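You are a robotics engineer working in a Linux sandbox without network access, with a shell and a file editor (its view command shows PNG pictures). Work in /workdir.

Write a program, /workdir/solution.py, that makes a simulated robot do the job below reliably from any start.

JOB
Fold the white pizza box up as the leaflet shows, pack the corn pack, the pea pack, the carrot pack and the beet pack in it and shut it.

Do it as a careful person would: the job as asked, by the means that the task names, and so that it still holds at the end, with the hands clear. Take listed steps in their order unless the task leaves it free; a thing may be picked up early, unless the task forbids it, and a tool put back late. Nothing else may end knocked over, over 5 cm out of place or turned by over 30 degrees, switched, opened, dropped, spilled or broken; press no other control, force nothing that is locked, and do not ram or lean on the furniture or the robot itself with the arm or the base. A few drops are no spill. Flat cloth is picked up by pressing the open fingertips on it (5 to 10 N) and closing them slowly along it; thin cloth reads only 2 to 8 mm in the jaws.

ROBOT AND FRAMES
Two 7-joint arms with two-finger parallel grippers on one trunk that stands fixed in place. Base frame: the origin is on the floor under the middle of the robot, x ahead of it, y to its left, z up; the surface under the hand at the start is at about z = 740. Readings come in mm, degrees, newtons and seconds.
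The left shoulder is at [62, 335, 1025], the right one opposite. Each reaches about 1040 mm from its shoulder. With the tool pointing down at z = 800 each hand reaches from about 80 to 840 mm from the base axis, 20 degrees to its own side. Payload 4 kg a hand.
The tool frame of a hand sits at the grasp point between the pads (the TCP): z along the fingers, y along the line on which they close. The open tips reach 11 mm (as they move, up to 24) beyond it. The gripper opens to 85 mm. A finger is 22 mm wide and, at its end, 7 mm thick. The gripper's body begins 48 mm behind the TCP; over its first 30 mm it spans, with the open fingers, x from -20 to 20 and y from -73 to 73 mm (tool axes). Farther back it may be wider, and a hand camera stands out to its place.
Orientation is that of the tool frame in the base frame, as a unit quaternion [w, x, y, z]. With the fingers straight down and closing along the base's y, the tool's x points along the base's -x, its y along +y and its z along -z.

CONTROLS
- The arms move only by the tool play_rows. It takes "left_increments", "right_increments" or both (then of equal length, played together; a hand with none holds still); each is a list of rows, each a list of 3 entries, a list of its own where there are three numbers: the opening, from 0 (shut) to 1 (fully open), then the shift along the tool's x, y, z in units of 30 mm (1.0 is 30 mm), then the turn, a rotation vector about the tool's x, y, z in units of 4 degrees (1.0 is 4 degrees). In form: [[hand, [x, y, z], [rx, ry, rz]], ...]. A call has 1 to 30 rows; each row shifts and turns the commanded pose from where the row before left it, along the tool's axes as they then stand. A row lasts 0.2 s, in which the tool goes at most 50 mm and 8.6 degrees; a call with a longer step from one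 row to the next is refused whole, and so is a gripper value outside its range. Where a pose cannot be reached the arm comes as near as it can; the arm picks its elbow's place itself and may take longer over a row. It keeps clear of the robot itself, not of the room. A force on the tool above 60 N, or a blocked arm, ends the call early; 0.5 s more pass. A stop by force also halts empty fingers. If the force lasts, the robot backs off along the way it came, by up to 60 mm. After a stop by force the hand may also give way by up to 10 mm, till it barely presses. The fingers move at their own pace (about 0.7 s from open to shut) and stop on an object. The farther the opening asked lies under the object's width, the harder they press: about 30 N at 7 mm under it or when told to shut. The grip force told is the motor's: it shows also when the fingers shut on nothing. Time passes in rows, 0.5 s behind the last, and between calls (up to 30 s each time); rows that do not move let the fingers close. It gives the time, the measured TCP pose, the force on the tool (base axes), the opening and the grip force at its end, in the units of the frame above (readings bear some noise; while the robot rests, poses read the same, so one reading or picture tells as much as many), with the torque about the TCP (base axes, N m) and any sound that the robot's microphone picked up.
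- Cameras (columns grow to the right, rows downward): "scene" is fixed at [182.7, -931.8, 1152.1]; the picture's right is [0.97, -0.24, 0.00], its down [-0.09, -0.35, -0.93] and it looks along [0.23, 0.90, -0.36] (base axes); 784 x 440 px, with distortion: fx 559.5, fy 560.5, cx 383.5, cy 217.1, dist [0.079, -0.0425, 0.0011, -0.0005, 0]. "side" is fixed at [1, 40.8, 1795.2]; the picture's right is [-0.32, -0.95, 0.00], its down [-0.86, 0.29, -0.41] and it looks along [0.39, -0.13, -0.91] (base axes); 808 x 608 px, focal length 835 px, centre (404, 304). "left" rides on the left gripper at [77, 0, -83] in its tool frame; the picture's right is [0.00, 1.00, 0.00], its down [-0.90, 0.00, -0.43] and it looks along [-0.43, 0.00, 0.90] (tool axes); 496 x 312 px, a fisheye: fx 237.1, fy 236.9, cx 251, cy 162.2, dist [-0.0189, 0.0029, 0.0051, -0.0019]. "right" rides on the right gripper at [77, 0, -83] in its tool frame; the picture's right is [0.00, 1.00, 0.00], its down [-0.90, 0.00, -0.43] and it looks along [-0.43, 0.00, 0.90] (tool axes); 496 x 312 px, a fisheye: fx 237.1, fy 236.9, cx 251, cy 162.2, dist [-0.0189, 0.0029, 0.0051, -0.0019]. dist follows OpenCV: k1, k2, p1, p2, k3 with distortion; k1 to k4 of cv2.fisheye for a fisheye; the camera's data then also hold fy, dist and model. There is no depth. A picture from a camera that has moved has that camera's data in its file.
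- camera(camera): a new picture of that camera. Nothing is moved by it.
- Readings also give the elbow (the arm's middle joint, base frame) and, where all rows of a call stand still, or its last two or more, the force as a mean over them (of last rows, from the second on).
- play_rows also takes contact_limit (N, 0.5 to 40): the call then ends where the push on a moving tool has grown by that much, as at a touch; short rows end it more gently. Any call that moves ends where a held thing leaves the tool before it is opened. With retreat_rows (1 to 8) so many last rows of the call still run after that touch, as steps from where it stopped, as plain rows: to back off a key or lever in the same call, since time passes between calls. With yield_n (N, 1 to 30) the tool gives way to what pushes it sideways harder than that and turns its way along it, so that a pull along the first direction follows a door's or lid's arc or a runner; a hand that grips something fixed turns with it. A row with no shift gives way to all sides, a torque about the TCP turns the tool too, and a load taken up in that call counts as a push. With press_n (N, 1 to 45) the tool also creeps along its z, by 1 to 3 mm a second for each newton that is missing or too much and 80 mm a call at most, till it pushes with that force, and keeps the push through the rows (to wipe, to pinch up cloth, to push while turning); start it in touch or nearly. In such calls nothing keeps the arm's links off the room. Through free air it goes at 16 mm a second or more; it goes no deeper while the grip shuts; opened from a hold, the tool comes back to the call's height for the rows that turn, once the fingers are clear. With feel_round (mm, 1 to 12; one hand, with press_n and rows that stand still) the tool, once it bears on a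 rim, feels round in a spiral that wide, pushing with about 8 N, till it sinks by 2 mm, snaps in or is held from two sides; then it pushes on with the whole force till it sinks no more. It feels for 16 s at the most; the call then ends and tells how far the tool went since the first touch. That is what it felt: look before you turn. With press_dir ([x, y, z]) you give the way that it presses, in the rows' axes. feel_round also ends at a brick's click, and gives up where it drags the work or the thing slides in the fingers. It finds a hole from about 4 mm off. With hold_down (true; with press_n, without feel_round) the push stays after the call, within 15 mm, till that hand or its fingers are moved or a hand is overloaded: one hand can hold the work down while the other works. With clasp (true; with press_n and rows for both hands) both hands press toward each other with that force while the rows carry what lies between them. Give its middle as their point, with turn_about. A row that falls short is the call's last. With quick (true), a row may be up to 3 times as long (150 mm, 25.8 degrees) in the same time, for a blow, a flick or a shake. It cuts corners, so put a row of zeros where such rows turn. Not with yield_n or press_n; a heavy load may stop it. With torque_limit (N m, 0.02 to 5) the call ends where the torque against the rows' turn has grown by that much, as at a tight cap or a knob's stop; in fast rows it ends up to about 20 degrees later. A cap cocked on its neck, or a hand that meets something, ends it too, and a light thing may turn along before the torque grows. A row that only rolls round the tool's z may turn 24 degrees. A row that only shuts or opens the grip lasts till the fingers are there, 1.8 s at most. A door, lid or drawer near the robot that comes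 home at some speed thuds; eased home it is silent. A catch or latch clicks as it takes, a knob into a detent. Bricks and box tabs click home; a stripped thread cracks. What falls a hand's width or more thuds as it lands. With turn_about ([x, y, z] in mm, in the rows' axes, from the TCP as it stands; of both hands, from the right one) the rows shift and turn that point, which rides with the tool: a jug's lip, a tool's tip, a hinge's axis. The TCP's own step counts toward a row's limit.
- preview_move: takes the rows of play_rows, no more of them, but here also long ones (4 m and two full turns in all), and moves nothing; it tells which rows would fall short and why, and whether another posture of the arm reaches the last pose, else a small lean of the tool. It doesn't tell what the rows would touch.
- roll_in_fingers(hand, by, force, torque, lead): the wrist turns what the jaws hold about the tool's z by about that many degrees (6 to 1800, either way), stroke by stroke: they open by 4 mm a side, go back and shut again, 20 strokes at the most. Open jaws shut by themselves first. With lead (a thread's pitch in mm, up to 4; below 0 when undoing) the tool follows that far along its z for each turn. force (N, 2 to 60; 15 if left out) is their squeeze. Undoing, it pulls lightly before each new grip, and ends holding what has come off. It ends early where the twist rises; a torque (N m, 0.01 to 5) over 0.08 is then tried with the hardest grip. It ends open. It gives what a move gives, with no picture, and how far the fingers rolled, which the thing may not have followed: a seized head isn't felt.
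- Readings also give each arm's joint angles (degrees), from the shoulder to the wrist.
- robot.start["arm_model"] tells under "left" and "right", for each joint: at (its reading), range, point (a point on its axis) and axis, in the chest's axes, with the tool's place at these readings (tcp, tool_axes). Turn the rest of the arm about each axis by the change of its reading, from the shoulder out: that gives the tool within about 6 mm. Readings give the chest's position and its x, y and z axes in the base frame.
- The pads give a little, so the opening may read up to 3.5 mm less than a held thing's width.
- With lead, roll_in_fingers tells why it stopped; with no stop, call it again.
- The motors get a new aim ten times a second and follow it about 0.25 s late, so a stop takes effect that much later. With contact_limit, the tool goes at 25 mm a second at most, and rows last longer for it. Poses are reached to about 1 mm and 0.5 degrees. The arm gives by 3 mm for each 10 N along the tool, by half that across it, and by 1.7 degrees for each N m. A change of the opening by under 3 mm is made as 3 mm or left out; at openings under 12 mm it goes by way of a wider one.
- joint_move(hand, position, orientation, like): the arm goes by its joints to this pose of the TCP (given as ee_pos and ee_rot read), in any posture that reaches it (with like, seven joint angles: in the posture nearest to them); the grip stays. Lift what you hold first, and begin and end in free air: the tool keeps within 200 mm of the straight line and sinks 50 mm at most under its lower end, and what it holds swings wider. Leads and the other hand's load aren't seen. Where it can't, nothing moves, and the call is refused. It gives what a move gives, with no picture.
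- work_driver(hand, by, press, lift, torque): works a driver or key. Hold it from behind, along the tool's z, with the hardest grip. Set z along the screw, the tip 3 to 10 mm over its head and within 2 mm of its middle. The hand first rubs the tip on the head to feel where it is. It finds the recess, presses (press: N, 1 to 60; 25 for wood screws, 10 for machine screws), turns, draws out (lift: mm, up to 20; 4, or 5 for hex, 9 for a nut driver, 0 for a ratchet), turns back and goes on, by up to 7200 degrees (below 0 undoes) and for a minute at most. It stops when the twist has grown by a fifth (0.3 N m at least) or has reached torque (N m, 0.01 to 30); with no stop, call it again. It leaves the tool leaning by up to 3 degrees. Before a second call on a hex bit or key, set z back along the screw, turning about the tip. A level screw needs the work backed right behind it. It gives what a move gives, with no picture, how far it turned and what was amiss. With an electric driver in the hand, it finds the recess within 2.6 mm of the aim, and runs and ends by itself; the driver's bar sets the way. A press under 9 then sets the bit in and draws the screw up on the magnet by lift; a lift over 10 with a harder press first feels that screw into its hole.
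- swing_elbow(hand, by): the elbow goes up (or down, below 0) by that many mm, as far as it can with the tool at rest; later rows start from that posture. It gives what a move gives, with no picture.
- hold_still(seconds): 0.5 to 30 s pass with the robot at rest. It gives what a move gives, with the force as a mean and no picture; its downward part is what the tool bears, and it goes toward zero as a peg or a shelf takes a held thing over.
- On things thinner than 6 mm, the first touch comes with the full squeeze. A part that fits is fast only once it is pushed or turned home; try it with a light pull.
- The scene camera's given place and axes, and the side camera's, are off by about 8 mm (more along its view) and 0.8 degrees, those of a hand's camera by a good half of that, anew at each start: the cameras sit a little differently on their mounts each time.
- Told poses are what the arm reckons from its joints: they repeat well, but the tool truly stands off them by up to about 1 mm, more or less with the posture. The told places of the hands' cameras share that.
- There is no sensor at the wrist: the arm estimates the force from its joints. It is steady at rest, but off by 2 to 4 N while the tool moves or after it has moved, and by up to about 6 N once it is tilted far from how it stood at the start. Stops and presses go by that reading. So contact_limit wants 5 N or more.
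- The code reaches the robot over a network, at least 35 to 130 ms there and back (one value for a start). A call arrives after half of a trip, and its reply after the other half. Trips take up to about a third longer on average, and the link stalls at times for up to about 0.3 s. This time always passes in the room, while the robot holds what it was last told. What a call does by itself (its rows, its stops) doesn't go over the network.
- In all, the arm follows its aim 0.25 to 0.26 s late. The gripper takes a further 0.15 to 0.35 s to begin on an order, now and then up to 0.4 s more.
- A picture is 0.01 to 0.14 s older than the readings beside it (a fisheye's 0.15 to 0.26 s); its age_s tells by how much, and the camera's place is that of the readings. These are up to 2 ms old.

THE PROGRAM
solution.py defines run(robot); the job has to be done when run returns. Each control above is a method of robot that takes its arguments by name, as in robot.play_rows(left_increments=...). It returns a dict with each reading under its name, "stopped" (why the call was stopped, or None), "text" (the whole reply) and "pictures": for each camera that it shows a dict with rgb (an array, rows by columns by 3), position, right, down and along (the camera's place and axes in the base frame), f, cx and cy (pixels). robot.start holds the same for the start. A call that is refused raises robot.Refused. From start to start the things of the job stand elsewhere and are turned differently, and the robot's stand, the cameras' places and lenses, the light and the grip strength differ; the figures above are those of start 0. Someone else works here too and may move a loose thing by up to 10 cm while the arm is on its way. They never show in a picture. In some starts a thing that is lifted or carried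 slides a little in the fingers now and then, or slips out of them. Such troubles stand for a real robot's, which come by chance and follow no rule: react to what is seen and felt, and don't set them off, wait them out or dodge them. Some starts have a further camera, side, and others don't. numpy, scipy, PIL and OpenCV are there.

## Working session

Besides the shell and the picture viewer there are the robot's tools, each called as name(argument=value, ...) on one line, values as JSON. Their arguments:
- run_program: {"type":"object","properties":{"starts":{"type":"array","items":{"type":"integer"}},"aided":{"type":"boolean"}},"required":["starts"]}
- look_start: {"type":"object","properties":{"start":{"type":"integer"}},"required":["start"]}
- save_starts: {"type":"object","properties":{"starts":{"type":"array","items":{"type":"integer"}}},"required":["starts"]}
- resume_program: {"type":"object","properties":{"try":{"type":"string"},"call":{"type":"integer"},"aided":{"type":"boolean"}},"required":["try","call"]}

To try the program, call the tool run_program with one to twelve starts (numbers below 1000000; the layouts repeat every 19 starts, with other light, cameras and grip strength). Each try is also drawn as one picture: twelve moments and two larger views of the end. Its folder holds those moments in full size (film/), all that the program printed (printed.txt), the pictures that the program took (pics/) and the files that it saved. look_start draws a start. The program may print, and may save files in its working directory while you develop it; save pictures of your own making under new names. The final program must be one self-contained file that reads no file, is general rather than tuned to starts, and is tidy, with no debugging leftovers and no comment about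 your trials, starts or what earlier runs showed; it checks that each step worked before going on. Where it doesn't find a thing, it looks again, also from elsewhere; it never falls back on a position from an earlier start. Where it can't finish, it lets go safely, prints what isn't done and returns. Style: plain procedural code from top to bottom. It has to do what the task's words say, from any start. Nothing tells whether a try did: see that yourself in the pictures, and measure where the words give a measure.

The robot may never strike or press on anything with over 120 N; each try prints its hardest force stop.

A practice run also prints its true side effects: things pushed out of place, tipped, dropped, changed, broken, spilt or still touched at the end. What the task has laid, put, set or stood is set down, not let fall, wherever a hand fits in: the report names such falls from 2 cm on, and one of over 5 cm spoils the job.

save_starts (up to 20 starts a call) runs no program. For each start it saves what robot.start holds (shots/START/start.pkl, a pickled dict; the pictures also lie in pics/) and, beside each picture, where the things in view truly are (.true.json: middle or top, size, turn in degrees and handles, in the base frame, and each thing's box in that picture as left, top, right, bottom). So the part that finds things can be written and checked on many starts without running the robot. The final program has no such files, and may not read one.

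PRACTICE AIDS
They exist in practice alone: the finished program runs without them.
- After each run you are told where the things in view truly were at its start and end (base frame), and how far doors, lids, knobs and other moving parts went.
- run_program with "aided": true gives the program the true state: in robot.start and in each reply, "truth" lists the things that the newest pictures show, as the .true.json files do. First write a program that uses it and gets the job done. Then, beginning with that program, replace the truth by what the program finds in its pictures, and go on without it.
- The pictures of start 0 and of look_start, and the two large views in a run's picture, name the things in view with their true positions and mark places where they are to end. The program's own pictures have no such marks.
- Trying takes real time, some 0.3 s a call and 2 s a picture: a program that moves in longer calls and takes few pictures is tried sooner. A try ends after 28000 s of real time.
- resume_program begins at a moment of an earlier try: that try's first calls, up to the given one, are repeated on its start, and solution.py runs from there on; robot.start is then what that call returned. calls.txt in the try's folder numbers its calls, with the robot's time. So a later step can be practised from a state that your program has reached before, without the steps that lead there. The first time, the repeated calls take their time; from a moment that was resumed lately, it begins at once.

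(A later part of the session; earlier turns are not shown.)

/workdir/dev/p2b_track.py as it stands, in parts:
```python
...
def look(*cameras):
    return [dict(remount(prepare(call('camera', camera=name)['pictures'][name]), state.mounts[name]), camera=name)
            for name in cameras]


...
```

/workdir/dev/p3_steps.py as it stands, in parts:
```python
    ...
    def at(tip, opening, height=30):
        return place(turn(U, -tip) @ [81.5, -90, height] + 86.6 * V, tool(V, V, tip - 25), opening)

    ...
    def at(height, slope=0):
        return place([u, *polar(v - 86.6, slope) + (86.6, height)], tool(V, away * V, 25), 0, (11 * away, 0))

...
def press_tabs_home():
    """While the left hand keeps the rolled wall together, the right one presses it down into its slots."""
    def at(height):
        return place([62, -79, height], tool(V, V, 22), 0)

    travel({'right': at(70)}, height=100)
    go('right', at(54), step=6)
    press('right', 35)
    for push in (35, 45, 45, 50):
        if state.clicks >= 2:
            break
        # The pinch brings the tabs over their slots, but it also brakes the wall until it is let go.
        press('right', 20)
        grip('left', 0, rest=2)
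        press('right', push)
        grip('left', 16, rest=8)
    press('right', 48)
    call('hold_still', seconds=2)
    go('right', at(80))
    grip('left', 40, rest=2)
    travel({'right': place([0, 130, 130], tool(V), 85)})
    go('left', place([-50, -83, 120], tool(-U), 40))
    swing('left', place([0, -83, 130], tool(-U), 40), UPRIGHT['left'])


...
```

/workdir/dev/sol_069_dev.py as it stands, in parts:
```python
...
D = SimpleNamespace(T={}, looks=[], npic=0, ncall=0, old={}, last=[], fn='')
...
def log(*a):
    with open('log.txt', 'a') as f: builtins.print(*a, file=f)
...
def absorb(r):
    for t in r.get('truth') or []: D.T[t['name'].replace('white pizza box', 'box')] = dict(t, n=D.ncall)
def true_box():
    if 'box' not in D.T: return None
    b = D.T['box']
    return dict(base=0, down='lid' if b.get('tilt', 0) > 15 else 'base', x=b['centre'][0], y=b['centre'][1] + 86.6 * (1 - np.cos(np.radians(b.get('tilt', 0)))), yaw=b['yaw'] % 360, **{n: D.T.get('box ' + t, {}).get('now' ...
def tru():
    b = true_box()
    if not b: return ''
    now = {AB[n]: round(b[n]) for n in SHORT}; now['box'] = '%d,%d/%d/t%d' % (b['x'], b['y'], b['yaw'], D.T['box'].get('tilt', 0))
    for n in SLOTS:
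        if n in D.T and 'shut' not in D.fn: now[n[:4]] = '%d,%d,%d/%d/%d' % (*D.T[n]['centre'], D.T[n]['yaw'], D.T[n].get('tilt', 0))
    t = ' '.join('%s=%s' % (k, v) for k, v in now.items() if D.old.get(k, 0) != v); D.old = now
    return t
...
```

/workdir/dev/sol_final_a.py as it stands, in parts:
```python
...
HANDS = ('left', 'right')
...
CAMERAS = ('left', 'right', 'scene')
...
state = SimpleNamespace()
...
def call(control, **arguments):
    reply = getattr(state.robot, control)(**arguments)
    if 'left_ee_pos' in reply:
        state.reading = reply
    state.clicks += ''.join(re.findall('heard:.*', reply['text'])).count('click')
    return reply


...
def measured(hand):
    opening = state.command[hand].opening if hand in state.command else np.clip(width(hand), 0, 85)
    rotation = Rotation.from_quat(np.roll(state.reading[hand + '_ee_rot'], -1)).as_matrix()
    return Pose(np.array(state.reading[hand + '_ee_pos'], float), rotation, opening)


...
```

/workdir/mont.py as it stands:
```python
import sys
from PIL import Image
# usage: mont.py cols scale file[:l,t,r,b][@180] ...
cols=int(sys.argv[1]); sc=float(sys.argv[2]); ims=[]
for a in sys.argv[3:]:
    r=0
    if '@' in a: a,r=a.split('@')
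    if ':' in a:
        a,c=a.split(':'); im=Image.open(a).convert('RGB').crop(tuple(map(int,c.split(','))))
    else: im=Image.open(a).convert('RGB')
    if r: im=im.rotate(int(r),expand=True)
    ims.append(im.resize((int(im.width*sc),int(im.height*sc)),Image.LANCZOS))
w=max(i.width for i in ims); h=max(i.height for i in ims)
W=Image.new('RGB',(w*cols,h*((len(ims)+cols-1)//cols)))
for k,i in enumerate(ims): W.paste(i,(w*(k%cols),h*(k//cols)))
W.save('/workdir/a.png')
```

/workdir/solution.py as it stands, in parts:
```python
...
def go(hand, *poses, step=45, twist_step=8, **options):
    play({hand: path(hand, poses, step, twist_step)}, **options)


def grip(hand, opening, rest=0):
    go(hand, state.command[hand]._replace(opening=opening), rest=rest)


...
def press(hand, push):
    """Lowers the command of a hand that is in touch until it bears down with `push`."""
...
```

View /workdir/a.png

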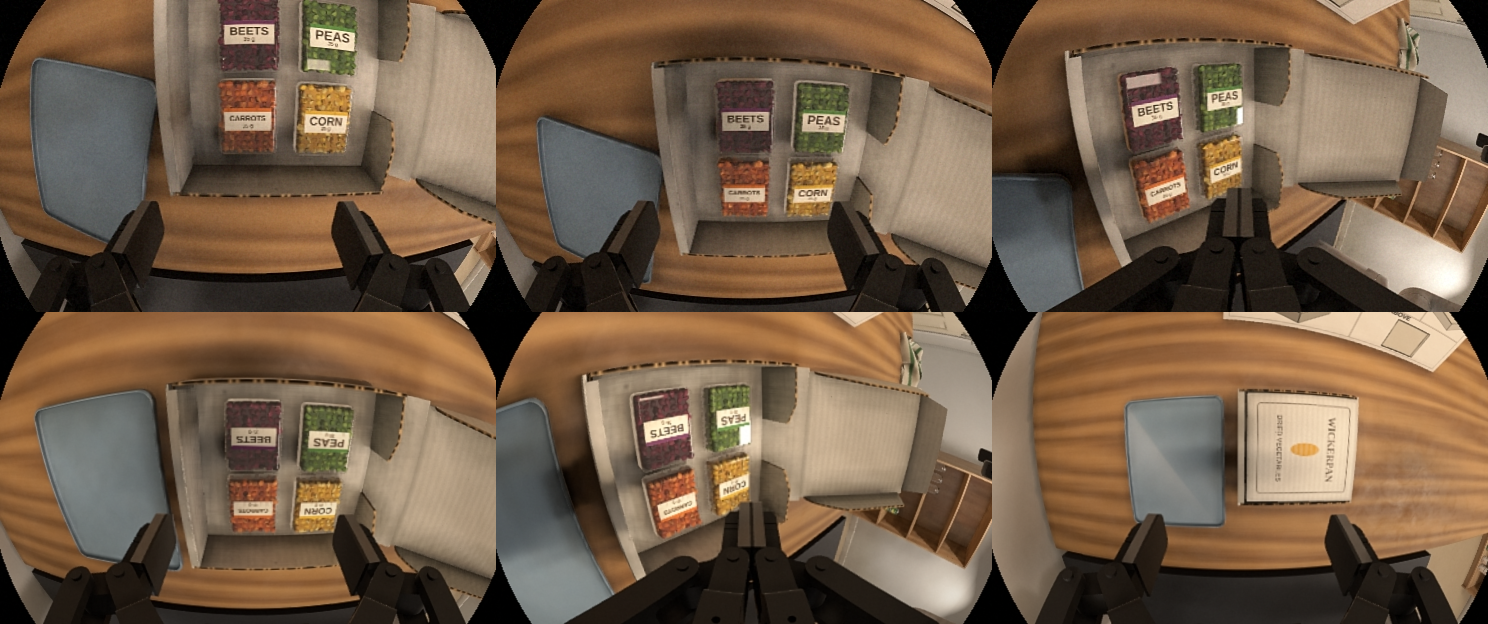

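```bash
cd /workdir
cat > dev/_x.py <<'E'

def raise_back_wall(s): raise SystemError('enough')
_run0 = run
def run(robot):
    try: _run0(robot)
    except SystemError: pass
E
./mk _x.py; for s in 210 211 212 213; do echo == $s; ./lg $s 'roll_inner_wall:1[0-9]|press_tabs' | cut -c1-120 | head -16; done
```

```text
1347 solution.py
== 210
244 369s roll_inner_wall:11 L tip -51,-69,43 F 3,-5,15 w40.3  
245 371s roll_inner_wall:11 L tip -52,-73,35 F 1,-5,8 w28.3  
246 372s roll_inner_wall:11 L tip -51,-79,33 F -2,3,-0 w20.8  
247 373s roll_inner_wall:11 L tip -51,-81,33 F -3,2,-3 w15.5  
248 377s roll_inner_wall:12  
249 379s roll_inner_wall:13 L tip -51,-83,28 F 1,-4,8 w12.0  
250 381s press_tabs_home:5 R tip 62,-79,70 F -1,1,0 w0.0  
251 382s press_tabs_home:6 R tip 62,-79,55 F 1,3,6 w0.0  
252 383s press_tabs_home:7 R tip 62,-79,54 F 2,5,23 w0.0  
253 384s press_tabs_home:7 R tip 62,-79,53 F 4,7,32 w0.0  
254 384s press_tabs_home:12 R tip 62,-79,53 F 3,6,24 w0.0  
255 385s press_tabs_home:12 R tip 62,-79,53 F 3,6,22 w0.0  
256 386s press_tabs_home:12 R tip 62,-79,53 F 2,6,20 w0.0  
257 388s press_tabs_home:13 L tip -51,-84,24 F -1,-3,3 w9.7  
258 388s press_tabs_home:14 R tip 62,-79,53 F 4,8,29 w0.0  
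259 389s press_tabs_home:14 R tip 62,-79,53 F 4,8,33 w0.0  
== 211
371 551s roll_inner_wall:11 L tip -51,-69,43 F 3,-4,14 w38.7  
372 553s roll_inner_wall:11 L tip -50,-73,35 F 0,-1,2 w27.3  STOP stopped in row 4 (left hand): the held thing left the 
373 554s roll_inner_wall:11 L tip -52,-73,32 F 1,0,7 w26.8 R tip -2,24,7 F 6,3,31 w0.0  
374 555s roll_inner_wall:11 L tip -51,-78,32 F -0,8,-2 w19.5  
375 556s roll_inner_wall:11 L tip -51,-81,32 F -0,6,-3 w14.8  
376 560s roll_inner_wall:12  
377 561s roll_inner_wall:13 L tip -52,-82,28 F 2,2,7 w10.4  
378 564s press_tabs_home:5 R tip 61,-79,69 F 0,-1,2 w0.0  
379 565s press_tabs_home:6 R tip 62,-79,56 F 1,-0,7 w0.0  
380 566s press_tabs_home:7 R tip 62,-80,54 F 3,1,20 w0.0  
381 567s press_tabs_home:7 R tip 62,-80,53 F 6,3,32 w0.0  heard: click, click 
382 568s press_tabs_home:16 R tip 61,-80,51 F 8,5,44 w0.0  
383 570s press_tabs_home:17  
384 571s press_tabs_home:18 R tip 62,-79,80 F 0,-0,0 w0.0  
385 573s press_tabs_home:19 L tip -51,-84,23 F 1,-0,-1 w40.3  
386 576s press_tabs_home:20 R tip 0,130,130 F 0,-1,3 w85.3  
== 212
245 381s roll_inner_wall:11 L tip -51,-69,44 F 1,-2,3 w34.8  STOP stopped in row 5 (left hand): the held thing left the 
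246 382s roll_inner_wall:11 L tip -51,-70,35 F 0,-0,7 w38.0 R tip -1,25,7 F 3,6,31 w0.0  
247 384s roll_inner_wall:11 L tip -50,-72,31 F -1,1,7 w28.4  
248 385s roll_inner_wall:11 L tip -49,-79,30 F 2,7,-2 w19.2  
249 386s roll_inner_wall:11 L tip -49,-83,30 F -1,4,-3 w10.4  
250 390s roll_inner_wall:12  
251 392s roll_inner_wall:13 L tip -50,-84,27 F 3,1,9 w10.0  
252 394s press_tabs_home:5 R tip 62,-80,69 F -0,1,1 w0.0  
253 395s press_tabs_home:6 R tip 62,-80,56 F -1,-1,3 w0.0  
254 396s press_tabs_home:7 R tip 62,-79,53 F 2,2,22 w0.0  
255 397s press_tabs_home:7 R tip 62,-80,53 F 4,5,34 w0.0  heard: click, click 
256 398s press_tabs_home:16 R tip 62,-80,51 F 7,4,44 w0.0  
257 401s press_tabs_home:17  
258 402s press_tabs_home:18 R tip 62,-79,80 F 1,0,-2 w0.0  
259 404s press_tabs_home:19 L tip -50,-85,21 F 0,1,-0 w40.0  
260 406s press_tabs_home:20 R tip 1,131,129 F 0,-2,0 w85.2  
== 213
254 392s roll_inner_wall:11 L tip -51,-70,36 F 2,1,0 w36.5  STOP stopped in row 5 (left hand): the held thing left the t
255 393s roll_inner_wall:11 L tip -51,-71,34 F 1,1,4 w35.9 R tip 0,24,6 F 5,3,30 w0.0  
256 394s roll_inner_wall:11 L tip -51,-74,31 F 1,-1,5 w26.7  
257 396s roll_inner_wall:11 L tip -50,-80,31 F -0,5,-2 w19.7  
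258 397s roll_inner_wall:11 L tip -50,-82,31 F 0,2,-3 w13.5  
259 401s roll_inner_wall:12  
260 403s roll_inner_wall:13 L tip -52,-83,28 F 3,0,8 w10.0  
261 405s press_tabs_home:5 R tip 62,-79,70 F 0,-1,-2 w0.0  
262 406s press_tabs_home:6 R tip 62,-79,55 F 1,-1,1 w0.0  
263 407s press_tabs_home:7 R tip 62,-79,53 F 4,3,19 w0.0  
264 408s press_tabs_home:7 R tip 61,-79,52 F 7,5,33 w0.0  heard: click, click 
265 409s press_tabs_home:16 R tip 61,-80,51 F 10,7,46 w0.0  
266 412s press_tabs_home:17  
267 413s press_tabs_home:18 R tip 62,-78,80 F 1,-0,-2 w0.0  
268 414s press_tabs_home:19 L tip -51,-84,22 F 0,1,-0 w40.0  
269 417s press_tabs_home:20 R tip -0,130,129 F 0,-1,-1 w84.8  
```

run_program(starts=[224], aided=true)

```text
start 224: the program ran to its end; ended at 428 s after 259 calls; force stops 0; side effects: none; picture: runs/071_start224/film.png
truly, at the start (base frame, mm): white pizza box middle [423.0, -194.0, 741.0], turned 179.0 degrees; corn pack middle [437.0, 90.0, 753.0], turned 93.0 degrees; white pizza box inside top [423.0, -196.0, 743.0], turned 179.0 degrees; pea pack middle [437.0, 168.0, 753.0], turned 88.0 degrees; carrot pack middle [341.0, 90.0, 753.0], turned 86.0 degrees; beet pack middle [341.0, 168.0, 753.0], turned 92.0 degrees; pack tray middle [389.0, 129.0, 745.0], turned 90.0 degrees; box folding leaflet middle [705.0, -169.0, 873.0], turned -96.0 degrees; white pizza box left side middle [530.0, -196.0, 741.0], turned to -0.0 degrees (shut 90.0, open 0.0); white pizza box left back ear middle [528.0, -307.0, 741.0], turned to 0.0 degrees (shut 90.0, open 0.0); white pizza box inner wall middle [426.0, -26.0, 741.0], turned to 0.0 degrees (shut 90.0, open 0.0); white pizza box back wall middle [421.0, -306.0, 741.0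], turned to -0.0 degrees (shut 90.0, open 0.0); white pizza box left front ear middle [531.0, -83.0, 741.0], turned to -0.0 degrees (shut 90.0, open 0.0); white pizza box front wall middle [425.0, -82.0, 741.0], turned to -0.0 degrees (shut 90.0, open 0.0); white pizza box wall top middle [425.0, -54.0, 741.0], turned to -0.0 degrees (shut 90.0, open 0.0); white pizza box right side middle [316.0, -192.0, 741.0], turned to -0.0 degrees (shut 90.0, open 0.0)
truly, at the end (base frame, mm): white pizza box middle [420.0, -77.0, 742.0], turned 180.0 degrees; corn pack middle [437.0, 90.0, 753.0], turned 93.0 degrees; white pizza box inside top [420.0, -78.0, 743.0], turned 180.0 degrees; pea pack middle [437.0, 168.0, 753.0], turned 88.0 degrees; carrot pack middle [341.0, 90.0, 753.0], turned 86.0 degrees; beet pack middle [341.0, 168.0, 753.0], turned 92.0 degrees; white pizza box wall top middle [420.0, 7.0, 791.0], turned to 91.8 degrees (shut 90.0, open 0.0); white pizza box front wall middle [420.0, 10.0, 767.0], turned to 89.4 degrees (shut 90.0, open 0.0); white pizza box inner wall middle [420.0, 3.0, 767.0], turned to 87.4 degrees (shut 90.0, open 0.0); white pizza box right front ear middle [367.0, 7.0, 767.0], turned to 89.6 degrees (shut 90.0, open 0.0); white pizza box left front ear middle [472.0, 7.0, 767.0], turned to 89.6 degrees (shut 90.0, open 0.0); white pizza box right side middle [338.0, -76.0, 767.0], turned to 89.8 degrees (shut 90.0, open 0.0); white pizza box left side middle [501.0, -77.0, 767.0], turned to 89.8 degrees (shut 90.0, open 0.0); pack tray middle [389.0, 129.0, 745.0], turned 90.0 degrees; white pizza box left back ear middle [473.0, -161.0, 767.0], turned to 88.8 degrees (shut 90.0, open 0.0); white pizza box right back ear middle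 [366.0, -160.0, 767.0], turned to 88.5 degrees (shut 90.0, open 0.0)
truly, parts that move: white pizza box left side turns from 90 (shut) to 0 (open) degrees: -0 at the start, -0 to 141.7 on the way, 89.8 at the end; white pizza box left back ear turns from 90 (shut) to 0 (open) degrees: 0 at the start, -14.9 to 157.9 on the way, 88.8 at the end; white pizza box inner wall turns from 90 (shut) to 0 (open) degrees: 0 at the start, 0 to 121 on the way, 87.4 at the end; white pizza box back wall turns from 90 (shut) to 0 (open) degrees: -0 at the start, -0.3 to -0 on the way, 0 at the end; white pizza box left front ear turns from 90 (shut) to 0 (open) degrees: -0 at the start, -15 to 155.8 on the way, 89.6 at the end; white pizza box front wall turns from 90 (shut) to 0 (open) degrees: -0 at the start, -0 to 91.6 on the way, 89.4 at the end; white pizza box wall top turns from 90 (shut) to 0 (open) degrees: -0 at the start, -0 to 95.1 on the way, 91.8 at the end; white pizza box right side turns from 90 (shut) to 0 (open) degrees: -0 at the start, -0 to 141.1 on the way, 89.8 at the end
```

```bash
cd /workdir && cat > dev/_x.py <<'E'

def begin(robot, n):
    state.robot, state.reading = robot, robot.start
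    D.ncall = n; absorb(robot.start)
    state.command, state.clicks, state.locked = {}, 0, False
    state.command = {hand: measured(hand) for hand in HANDS}
    state.mounts = dict.fromkeys(CAMERAS, np.zeros(6))
    log(*re.findall('heard:.*', robot.start['text']))
    look(*CAMERAS)
    state.box = true_box()
    log(tru())
    call('hold_still', seconds=0.5)
def see():
    look('left', 'right'); log('   SEE', *['%s %.1f' % (n, D.T['box ' + n]['now']) for n in ('front wall', 'wall top', 'inner wall', 'left side', 'right side', 'left front ear', 'right front ear') if 'box ' + n in D.T], D.T['box']['centre'], D.T['box']['yaw'])
def run(robot):
    begin(robot, 228)
    see()
    for hand, sag in (('right', 0),):
        pass
    call('play_rows', left_increments=[[16 / 85, [0, 0, 0], [0, 0, 0]]] * 8); see()
    call('play_rows', left_increments=[[40 / 85, [0, 0, 0], [0, 0, 0]]] * 8); see()
E
./mk _x.py; ./lg 224 'roll_inner_wall:1[0-9]|press_tabs' | cut -c1-120 | head -24
```

```text
1362 solution.py
217 361s roll_inner_wall:11 L tip -51,-69,44 F 4,-6,16 w40.0 FFE=103 NFE=102 FRW=91 WT=46 IW=54 
218 362s roll_inner_wall:11 L tip -50,-73,35 F 2,-0,2 w28.1 FS=85 NS=85 FFE=91 NFE=91 FRW=89 WT=48 IW=83 box=432,-194/18
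219 363s roll_inner_wall:11 L tip -51,-73,33 F 2,1,7 w27.5 R tip -1,24,7 F 2,2,29 w0.0 FFE=90 NFE=90 WT=50 IW=86 
220 365s roll_inner_wall:11 L tip -51,-78,32 F -2,9,-1 w20.3 FS=86 NS=86 FFE=89 NFE=89 WT=49 IW=102 box=432,-193/180/t0 
221 366s roll_inner_wall:11 L tip -51,-81,32 F -0,5,-2 w14.8 FS=87 NS=87 FFE=90 NFE=90 WT=50 IW=113 
222 370s roll_inner_wall:12 FS=88 NS=88 FRW=90 WT=51 IW=120 
223 372s roll_inner_wall:13 L tip -52,-82,28 F 3,1,9 w10.7 WT=54 IW=121 
224 374s press_tabs_home:5 R tip 62,-79,69 F 1,1,1 w0.0 WT=56 IW=120 
225 375s press_tabs_home:6 R tip 62,-79,55 F 2,0,6 w0.0  
226 377s press_tabs_home:7 R tip 62,-79,53 F 1,0,3 w0.0 FS=89 NS=89 WT=81 IW=99 box=432,-192/180/t0 heard: click, click 
227 378s press_tabs_home:7 L tip -52,-84,22 F -1,-2,1 w9.6 R tip 62,-79,53 F 5,1,21 w0.0  
228 379s press_tabs_home:7 R tip 62,-79,52 F 7,4,31 w0.0 WT=90 IW=90 
229 380s press_tabs_home:7 R tip 62,-79,52 F 8,5,36 w0.0 WT=92 IW=89 
230 380s press_tabs_home:16 R tip 62,-79,51 F 8,4,44 w0.0 FS=90 NS=90 WT=95 IW=86 
231 383s press_tabs_home:17 IW=85 
232 384s press_tabs_home:18 R tip 62,-79,79 F -1,-0,1 w0.0 NBE=88 IW=86 box=431,-193/180/t0 
233 386s press_tabs_home:19 L tip -51,-83,24 F 1,-0,1 w40.3 FRW=89 WT=93 
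234 388s press_tabs_home:20 R tip -1,130,130 F -0,-0,2 w85.3  
235 390s press_tabs_home:21 L tip -51,-83,121 F 0,0,1 w40.3  
236 392s press_tabs_home:22 L tip 0,-83,130 F 1,0,1 w40.3 q 57,44,15,71,-11,66,-42  
```

resume_program(try="070_start224", call=228, aided=true)

```text
start 224: the program ran to its end; ended at 388 s after 12 calls; force stops 0; side effects: sampler roll is still touched; picture: runs/072_start224/film.png
truly, at the start (base frame, mm): white pizza box middle [423.0, -194.0, 741.0], turned 179.0 degrees; corn pack middle [437.0, 90.0, 753.0], turned 93.0 degrees; white pizza box inside top [423.0, -196.0, 743.0], turned 179.0 degrees; pea pack middle [437.0, 168.0, 753.0], turned 88.0 degrees; carrot pack middle [341.0, 90.0, 753.0], turned 86.0 degrees; beet pack middle [341.0, 168.0, 753.0], turned 92.0 degrees; pack tray middle [389.0, 129.0, 745.0], turned 90.0 degrees; box folding leaflet middle [705.0, -169.0, 873.0], turned -96.0 degrees; white pizza box left side middle [530.0, -196.0, 741.0], turned to -0.0 degrees (shut 90.0, open 0.0); white pizza box left back ear middle [528.0, -307.0, 741.0], turned to 0.0 degrees (shut 90.0, open 0.0); white pizza box inner wall middle [426.0, -26.0, 741.0], turned to 0.0 degrees (shut 90.0, open 0.0); white pizza box back wall middle [421.0, -306.0, 741.0], turned to -0.0 degrees (shut 90.0, open 0.0); white pizza box left front ear middle [531.0, -83.0, 741.0], turned to -0.0 degrees (shut 90.0, open 0.0); white pizza box front wall middle [425.0, -82.0, 741.0], turned to -0.0 degrees (shut 90.0, open 0.0); white pizza box wall top middle [425.0, -54.0, 741.0], turned to -0.0 degrees (shut 90.0, open 0.0); white pizza box right side middle [316.0, -192.0, 741.0], turned to -0.0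 degrees (shut 90.0, open 0.0)
truly, at the end (base frame, mm): white pizza box middle [444.0, -195.0, 743.0], turned 180.0 degrees; corn pack middle [437.0, 90.0, 753.0], turned 93.0 degrees; white pizza box inside top [444.0, -197.0, 745.0], turned 180.0 degrees; pea pack middle [437.0, 168.0, 753.0], turned 88.0 degrees; carrot pack middle [341.0, 90.0, 753.0], turned 86.0 degrees; beet pack middle [341.0, 168.0, 753.0], turned 92.0 degrees; white pizza box left front ear middle [497.0, -112.0, 767.0], turned to 89.6 degrees (shut 90.0, open 0.0); white pizza box right front ear middle [392.0, -111.0, 767.0], turned to 89.6 degrees (shut 90.0, open 0.0); white pizza box wall top middle [445.0, -111.0, 791.0], turned to 95.4 degrees (shut 90.0, open 0.0); white pizza box front wall middle [445.0, -108.0, 767.0], turned to 89.4 degrees (shut 90.0, open 0.0); white pizza box inner wall middle [445.0, -115.0, 766.0], turned to 85.0 degrees (shut 90.0, open 0.0); white pizza box right side middle [363.0, -194.0, 768.0], turned to 89.9 degrees (shut 90.0, open 0.0); white pizza box left side middle [526.0, -195.0, 768.0], turned to 89.9 degrees (shut 90.0, open 0.0); white pizza box right back ear middle [390.0, -278.0, 770.0], turned to 89.1 degrees (shut 90.0, open 0.0); white pizza box left back ear middle [497.0, -279.0, 770.0], turned to 88.7 degrees (shut 90.0, open 0.0); white pizza box back wall middle [444.0, -307.0, 745.0], turned to -1.5 degrees (shut 90.0, open 0.0)
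truly, parts that move: white pizza box left side turns from 90 (shut) to 0 (open) degrees: -0 at the start, -0 to 142.4 on the way, 89.9 at the end; white pizza box left back ear turns from 90 (shut) to 0 (open) degrees: 0 at the start, -17.6 to 157.7 on the way, 88.7 at the end; white pizza box inner wall turns from 90 (shut) to 0 (open) degrees: 0 at the start, 0 to 120.7 on the way, 85 at the end; white pizza box back wall turns from 90 (shut) to 0 (open) degrees: -0 at the start, -1.5 to -0 on the way, -1.5 at the end; white pizza box left front ear turns from 90 (shut) to 0 (open) degrees: -0 at the start, -17.6 to 156.1 on the way, 89.6 at the end; white pizza box front wall turns from 90 (shut) to 0 (open) degrees: -0 at the start, -0 to 91.5 on the way, 89.4 at the end; white pizza box wall top turns from 90 (shut) to 0 (open) degrees: -0 at the start, -0 to 95.4 on the way, 95.4 at the end; white pizza box right side turns from 90 (shut) to 0 (open) degrees: -0 at the start, -0 to 141 on the way, 89.9 at the end
```

```bash
cd /workdir && ./lg 224; ls runs/072*/pics
```

```text
FS=89 NS=89 FFE=90 NFE=90 FBE=89 NBE=89 FRW=90 WT=83 IW=98 box=444,-196/180/t0 corn=437,90,753/93/0 pea =437,168,753/88/0 carr=341,90,753/86/0 beet=341,168,753/92/0
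232 381s begin:10 box=444,-195/180/t0 
   SEE front wall 89.6 wall top 82.8 inner wall 97.8 left side 88.8 right side 88.8 left front ear 89.6 right front ear 89.6 [444.0, -195.0, 742.0] 180.0
235 385s run:5 L tip -49,-85,20 F 1,1,1 w16.5 FS=90 NS=90 FRW=89 WT=95 IW=85 BW=-2 box=444,-194/180/t1 
   SEE front wall 89.4 wall top 95.4 inner wall 85.1 left side 89.8 right side 89.8 left front ear 89.6 right front ear 89.6 [444.0, -195.0, 743.0] 180.0
238 388s run:6 L tip -50,-84,21 F 0,1,1 w40.3  
   SEE front wall 89.4 wall top 95.4 inner wall 85.0 left side 89.9 right side 89.9 left front ear 89.6 right front ear 89.6 [444.0, -195.0, 743.0] 180.0
265_left.json
265_left.png
266_right.json
266_right.png
267_scene.json
267_scene.png
269_left.json
269_left.png
270_right.json
270_right.png
272_left.json
272_left.png
273_right.json
273_right.png
275_left.json
275_left.png
276_right.json
276_right.png
```

```bash
cd /workdir && python3 - <<'E'
f='dev/p3_steps.py'; s=open(f).read()
old='''    press('right', 48)
    call('hold_still', seconds=2)
    go('right', at(80))
    grip('left', 40, rest=2)
'''
new='''    press('right', 48)
    grip('left', 40, rest=12)
    go('right', at(80))
'''
assert old in s; open(f,'w').write(s.replace(old,new))
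E
./mk final; cp solution.py dev/sol_final_b.py
for s in 219 223 225; do echo == $s; ls runs/070_start$s/pics/*.png | xargs -n1 basename | sort -n | tail -62 | sed 's/.png//; s/_left/L/; s/_right/R/; s/_scene/S/' | tr '\n' ' '; echo; done
```

```text
1261 solution.py
== 219
413S 425L 426R 427S 435L 436R 437S 439L 440R 441S 455L 456R 457S 459L 461L 466L 467R 468S 473L 475L 477L 491L 492R 493S 495L 497L 498R 499S 506L 507R 508S 510L 512L 517L 518R 519S 524L 526L 528L 533L 534R 535S 540L 542L 544L 549L 550R 551S 556L 557L 558R 559S 561L 563L 565L 567L 572L 573R 574S 595L 596R 597S 
== 223
388R 389S 400L 401R 402S 410L 411R 412S 414L 415R 416S 423L 424R 425S 427L 428R 429S 443L 444R 445S 447L 449L 454L 455R 456S 461L 463L 465L 470L 471R 472S 477L 479L 481L 494L 495R 496S 498L 500L 505L 506R 507S 512L 514L 516L 521L 522R 523S 528L 529L 530R 531S 533L 535L 537L 539L 544L 545R 546S 567L 568R 569S 
== 225
471S 478L 479R 480S 482L 483R 484S 496L 497R 498S 506L 507R 508S 510L 511R 512S 526L 527R 528S 530L 532L 537L 538R 539S 544L 546L 548L 560L 561R 562S 564L 566L 568L 573L 574R 575S 580L 582L 584L 589L 590R 591S 596L 598L 600L 605L 606R 607S 612L 613L 614R 615S 617L 619L 621L 623L 628L 629R 630S 650L 651R 652S 
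```

```bash
cd /workdir && p=runs/070_start; python3 mont.py 3 0.9 ${p}219/pics/{477,497,510}_left.png ${p}223/pics/{479,481,498}_left.png ${p}225/pics/{546,548,564}_left.png
```

```text
(no output)
```

View /workdir/a.png

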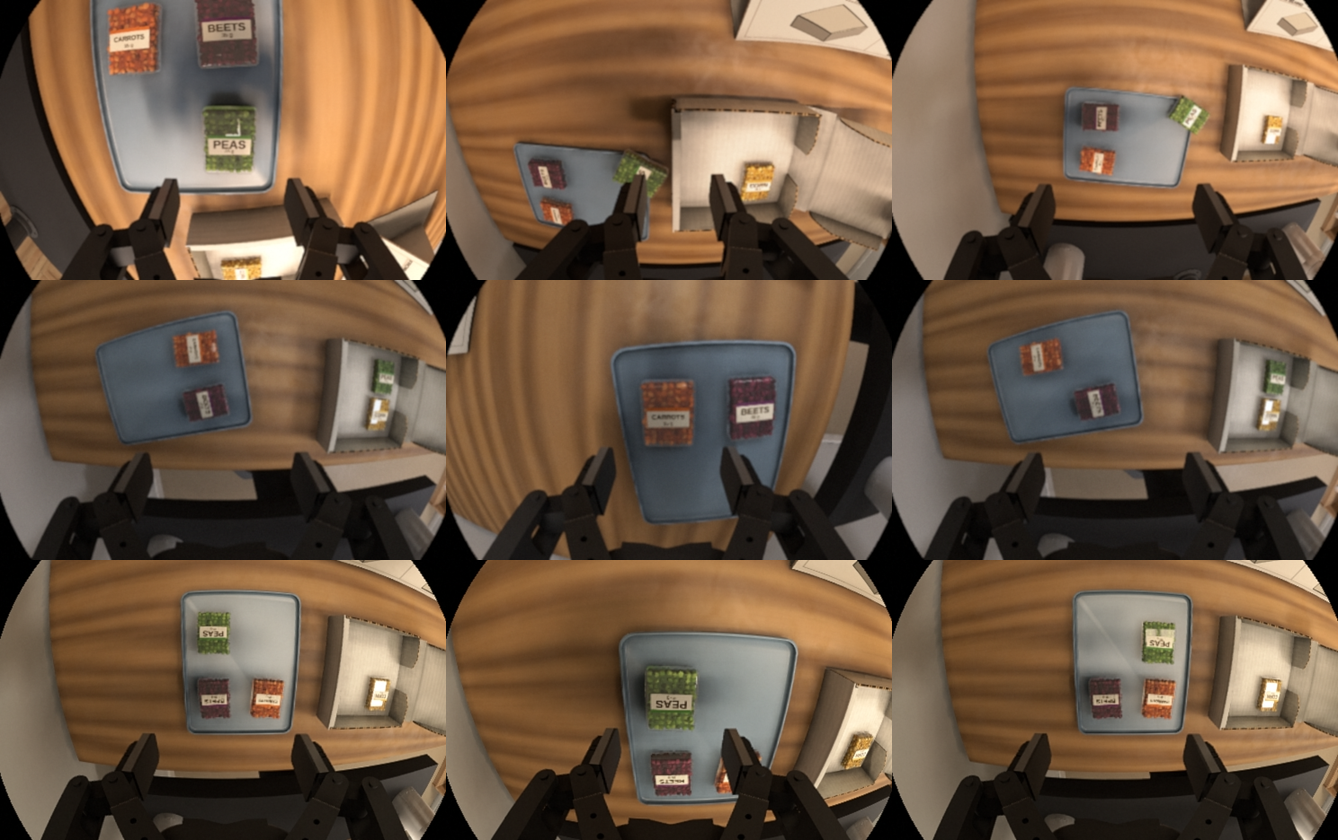

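run_program(starts=[231,232,233,234,235,236,237,238,239,240,241,242], aided=false)

```text
start 231: the program ran to its end; ended at 866 s after 533 calls; force stops 0; side effects: none; picture: runs/073_start231/film.png
truly, at the start (base frame, mm): white pizza box middle [442.0, -176.0, 741.0], turned -150.0 degrees; corn pack middle [370.0, 275.0, 753.0], turned -115.0 degrees; white pizza box inside top [442.0, -177.0, 743.0], turned -150.0 degrees; pea pack middle [333.0, 207.0, 753.0], turned -120.0 degrees; carrot pack middle [455.0, 230.0, 753.0], turned -122.0 degrees; beet pack middle [418.0, 161.0, 753.0], turned -116.0 degrees; white pizza box left side middle [534.0, -123.0, 741.0], turned to -0.0 degrees (shut 90.0, open 0.0); box folding leaflet middle [750.0, -150.0, 873.0], turned -76.0 degrees; white pizza box left back ear middle [589.0, -219.0, 741.0], turned to 0.0 degrees (shut 90.0, open 0.0); white pizza box back wall middle [497.0, -273.0, 741.0], turned to -0.0 degrees (shut 90.0, open 0.0); white pizza box left front ear middle [478.0, -25.0, 741.0], turned to -0.0 degrees (shut 90.0, open 0.0); white pizza box front wall middle [386.0, -79.0, 741.0], turned to -0.0 degrees (shut 90.0, open 0.0); pack tray middle [394.0, 218.0, 745.0], turned -118.0 degrees; white pizza box wall top middle [372.0, -54.0, 741.0], turned to -0.0 degrees (shut 90.0, open 0.0); white pizza box right side middle [349.0, -229.0, 741.0], turned to -0.0 degrees (shut 90.0, open 0.0); white pizza box inner wall middle [358.0, -30.0, 741.0], turned to 0.0 degrees (shut 90.0, open 0.0)
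truly, at the end (base frame, mm): white pizza box middle [423.0, -34.0, 741.0], turned -180.0 degrees; corn pack middle [391.0, -69.0, 752.0], turned -89.0 degrees; white pizza box inside top [423.0, -36.0, 743.0], turned -180.0 degrees; pea pack middle [459.0, -67.0, 752.0], turned -89.0 degrees; carrot pack middle [391.0, -5.0, 752.0], turned -90.0 degrees; beet pack middle [457.0, -4.0, 752.0], turned -90.0 degrees; white pizza box wall top middle [423.0, 49.0, 792.0], turned to 89.3 degrees (shut 90.0, open 0.0); white pizza box lid middle [423.0, -41.0, 789.0], turned to 94.0 degrees (shut 90.0, open 0.0); white pizza box inner wall middle [423.0, 45.0, 767.0], turned to 89.9 degrees (shut 90.0, open 0.0); white pizza box front wall middle [423.0, 53.0, 767.0], turned to 89.4 degrees (shut 90.0, open 0.0); white pizza box lid flap middle [423.0, 41.0, 766.0], turned to 85.7 degrees (shut 90.0, open 0.0); white pizza box right front ear middle [370.0, 49.0, 767.0], turned to 89.6 degrees (shut 90.0, open 0.0); white pizza box left front ear middle [475.0, 49.0, 767.0], turned to 89.6 degrees (shut 90.0, open 0.0); white pizza box right lid wing middle [348.0, -39.0, 770.0], turned to 94.8 degrees (shut 90.0, open 0.0); white pizza box right side middle [341.0, -35.0, 767.0], turned to 89.7 degrees (shut 90.0, open 0.0); white pizza box left lid wing middle [497.0, -38.0, 770.0], turned to 97.5 degrees (shut 90.0, open 0.0)
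truly, parts that move: white pizza box left side turns from 90 (shut) to 0 (open) degrees: -0 at the start, -0 to 141.4 on the way, 89.7 at the end; white pizza box left back ear turns from 90 (shut) to 0 (open) degrees: 0 at the start, -14.1 to 157.7 on the way, 89.4 at the end; white pizza box back wall turns from 90 (shut) to 0 (open) degrees: -0 at the start, -1.1 to 90.5 on the way, 87.6 at the end; white pizza box left front ear turns from 90 (shut) to 0 (open) degrees: -0 at the start, -14.2 to 156.2 on the way, 89.6 at the end; white pizza box front wall turns from 90 (shut) to 0 (open) degrees: -0 at the start, -0 to 91.4 on the way, 89.4 at the end; white pizza box wall top turns from 90 (shut) to 0 (open) degrees: -0 at the start, -0 to 95.2 on the way, 89.3 at the end; white pizza box right side turns from 90 (shut) to 0 (open) degrees: -0 at the start, -0 to 142.2 on the way, 89.7 at the end; white pizza box inner wall turns from 90 (shut) to 0 (open) degrees: 0 at the start, 0 to 120.5 on the way, 89.9 at the end
The box is folded, packed and shut.

start 232: the program ran to its end; ended at 993 s after 578 calls; force stops 0; side effects: none; picture: runs/073_start232/film.png
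truly, at the start (base frame, mm): white pizza box middle [426.0, -132.0, 741.0], turned -169.0 degrees; corn pack middle [408.0, 160.0, 753.0], turned 21.0 degrees; white pizza box inside top [426.0, -133.0, 743.0], turned -169.0 degrees; pea pack middle [482.0, 185.0, 753.0], turned 16.0 degrees; carrot pack middle [378.0, 252.0, 753.0], turned 14.0 degrees; beet pack middle [452.0, 276.0, 753.0], turned 20.0 degrees; white pizza box front wall middle [405.0, -22.0, 741.0], turned to -0.0 degrees (shut 90.0, open 0.0); white pizza box left side middle [530.0, -112.0, 741.0], turned to -0.0 degrees (shut 90.0, open 0.0); pack tray middle [430.0, 218.0, 745.0], turned 18.0 degrees; white pizza box left front ear middle [509.0, -1.0, 741.0], turned to -0.0 degrees (shut 90.0, open 0.0); white pizza box wall top middle [399.0, 6.0, 741.0], turned to -0.0 degrees (shut 90.0, open 0.0); white pizza box inner wall middle [394.0, 33.0, 741.0], turned to 0.0 degrees (shut 90.0, open 0.0); white pizza box right side middle [321.0, -152.0, 741.0], turned to 0.0 degrees (shut 90.0, open 0.0); white pizza box back wall middle [447.0, -241.0, 741.0], turned to -0.0 degrees (shut 90.0, open 0.0); white pizza box right front ear middle [300.0, -41.0, 741.0], turned to -0.0 degrees (shut 90.0, open 0.0); white pizza box left back ear middle [551.0, -221.0, 741.0], turned to 0.0 degrees (shut 90.0, open 0.0)
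truly, at the end (base frame, mm): white pizza box middle [421.0, -40.0, 741.0], turned -180.0 degrees; corn pack middle [385.0, -73.0, 752.0], turned 90.0 degrees; white pizza box inside top [421.0, -42.0, 743.0], turned -180.0 degrees; pea pack middle [455.0, -73.0, 752.0], turned 91.0 degrees; carrot pack middle [387.0, -10.0, 752.0], turned 91.0 degrees; beet pack middle [455.0, -10.0, 752.0], turned 90.0 degrees; white pizza box wall top middle [421.0, 43.0, 792.0], turned to 87.9 degrees (shut 90.0, open 0.0); white pizza box lid middle [421.0, -47.0, 790.0], turned to 93.6 degrees (shut 90.0, open 0.0); white pizza box lid flap middle [421.0, 35.0, 767.0], turned to 86.1 degrees (shut 90.0, open 0.0); white pizza box inner wall middle [421.0, 40.0, 767.0], turned to 91.3 degrees (shut 90.0, open 0.0); white pizza box front wall middle [421.0, 47.0, 767.0], turned to 89.4 degrees (shut 90.0, open 0.0); white pizza box right front ear middle [368.0, 43.0, 767.0], turned to 89.6 degrees (shut 90.0, open 0.0); white pizza box left front ear middle [473.0, 43.0, 767.0], turned to 89.6 degrees (shut 90.0, open 0.0); white pizza box right lid wing middle [345.0, -44.0, 770.0], turned to 94.3 degrees (shut 90.0, open 0.0); white pizza box right side middle [339.0, -40.0, 767.0], turned to 89.7 degrees (shut 90.0, open 0.0); white pizza box left lid wing middle [496.0, -44.0, 770.0], turned to 95.7 degrees (shut 90.0, open 0.0)
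truly, parts that move: white pizza box front wall turns from 90 (shut) to 0 (open) degrees: -0 at the start, -0 to 91.4 on the way, 89.4 at the end; white pizza box left side turns from 90 (shut) to 0 (open) degrees: -0 at the start, -0 to 140.5 on the way, 89.7 at the end; white pizza box left front ear turns from 90 (shut) to 0 (open) degrees: -0 at the start, -12.4 to 155.7 on the way, 89.6 at the end; white pizza box wall top turns from 90 (shut) to 0 (open) degrees: -0 at the start, -0 to 95.3 on the way, 87.9 at the end; white pizza box inner wall turns from 90 (shut) to 0 (open) degrees: 0 at the start, 0 to 121 on the way, 91.3 at the end; white pizza box right side turns from 90 (shut) to 0 (open) degrees: 0 at the start, 0 to 142.2 on the way, 89.7 at the end; white pizza box back wall turns from 90 (shut) to 0 (open) degrees: -0 at the start, -1.8 to 90.6 on the way, 87.6 at the end; white pizza box right front ear turns from 90 (shut) to 0 (open) degrees: -0 at the start, -17.1 to 156.4 on the way, 89.6 at the end
Setback: the beet pack is not between the fingers
The box is folded, packed and shut.

start 233: the program ran to its end; ended at 907 s after 532 calls; force stops 0; side effects: none; picture: runs/073_start233/film.png
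truly, at the start (base frame, mm): white pizza box middle [419.0, -124.0, 741.0], turned -167.0 degrees; corn pack middle [320.0, 223.0, 753.0], turned -2.0 degrees; white pizza box inside top [419.0, -126.0, 743.0], turned -167.0 degrees; pea pack middle [397.0, 216.0, 753.0], turned -7.0 degrees; carrot pack middle [328.0, 318.0, 753.0], turned -9.0 degrees; beet pack middle [406.0, 312.0, 753.0], turned -3.0 degrees; white pizza box left side middle [523.0, -100.0, 741.0], turned to -0.0 degrees (shut 90.0, open 0.0); box folding leaflet middle [725.0, -84.0, 873.0], turned -90.0 degrees; white pizza box left back ear middle [547.0, -209.0, 741.0], turned to 0.0 degrees (shut 90.0, open 0.0); white pizza box left front ear middle [498.0, 9.0, 741.0], turned to -0.0 degrees (shut 90.0, open 0.0); white pizza box back wall middle [444.0, -233.0, 741.0], turned to -0.0 degrees (shut 90.0, open 0.0); white pizza box front wall middle [394.0, -15.0, 741.0], turned to -0.0 degrees (shut 90.0, open 0.0); white pizza box wall top middle [388.0, 13.0, 741.0], turned to -0.0 degrees (shut 90.0, open 0.0); white pizza box inner wall middle [382.0, 40.0, 741.0], turned to 0.0 degrees (shut 90.0, open 0.0); white pizza box left lid wing middle [562.0, -319.0, 741.0], turned to 0.0 degrees (shut 90.0, open 0.0); white pizza box right side middle [315.0, -148.0, 741.0], turned to -0.0 degrees (shut 90.0, open 0.0)
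truly, at the end (base frame, mm): white pizza box middle [422.0, -41.0, 741.0], turned 180.0 degrees; corn pack middle [390.0, -74.0, 752.0], turned -90.0 degrees; white pizza box inside top [422.0, -42.0, 743.0], turned 180.0 degrees; pea pack middle [459.0, -75.0, 752.0], turned -90.0 degrees; carrot pack middle [390.0, -10.0, 752.0], turned 89.0 degrees; beet pack middle [460.0, -10.0, 752.0], turned 91.0 degrees; white pizza box wall top middle [423.0, 43.0, 792.0], turned to 89.4 degrees (shut 90.0, open 0.0); white pizza box lid middle [422.0, -48.0, 789.0], turned to 94.3 degrees (shut 90.0, open 0.0); white pizza box inner wall middle [423.0, 39.0, 767.0], turned to 89.8 degrees (shut 90.0, open 0.0); white pizza box front wall middle [423.0, 46.0, 767.0], turned to 89.4 degrees (shut 90.0, open 0.0); white pizza box lid flap middle [423.0, 34.0, 765.0], turned to 85.4 degrees (shut 90.0, open 0.0); white pizza box right front ear middle [370.0, 43.0, 767.0], turned to 89.6 degrees (shut 90.0, open 0.0); white pizza box left front ear middle [475.0, 42.0, 767.0], turned to 89.6 degrees (shut 90.0, open 0.0); white pizza box right lid wing middle [347.0, -45.0, 769.0], turned to 95.6 degrees (shut 90.0, open 0.0); white pizza box right side middle [340.0, -40.0, 767.0], turned to 89.7 degrees (shut 90.0, open 0.0); white pizza box left lid wing middle [497.0, -46.0, 769.0], turned to 96.7 degrees (shut 90.0, open 0.0)
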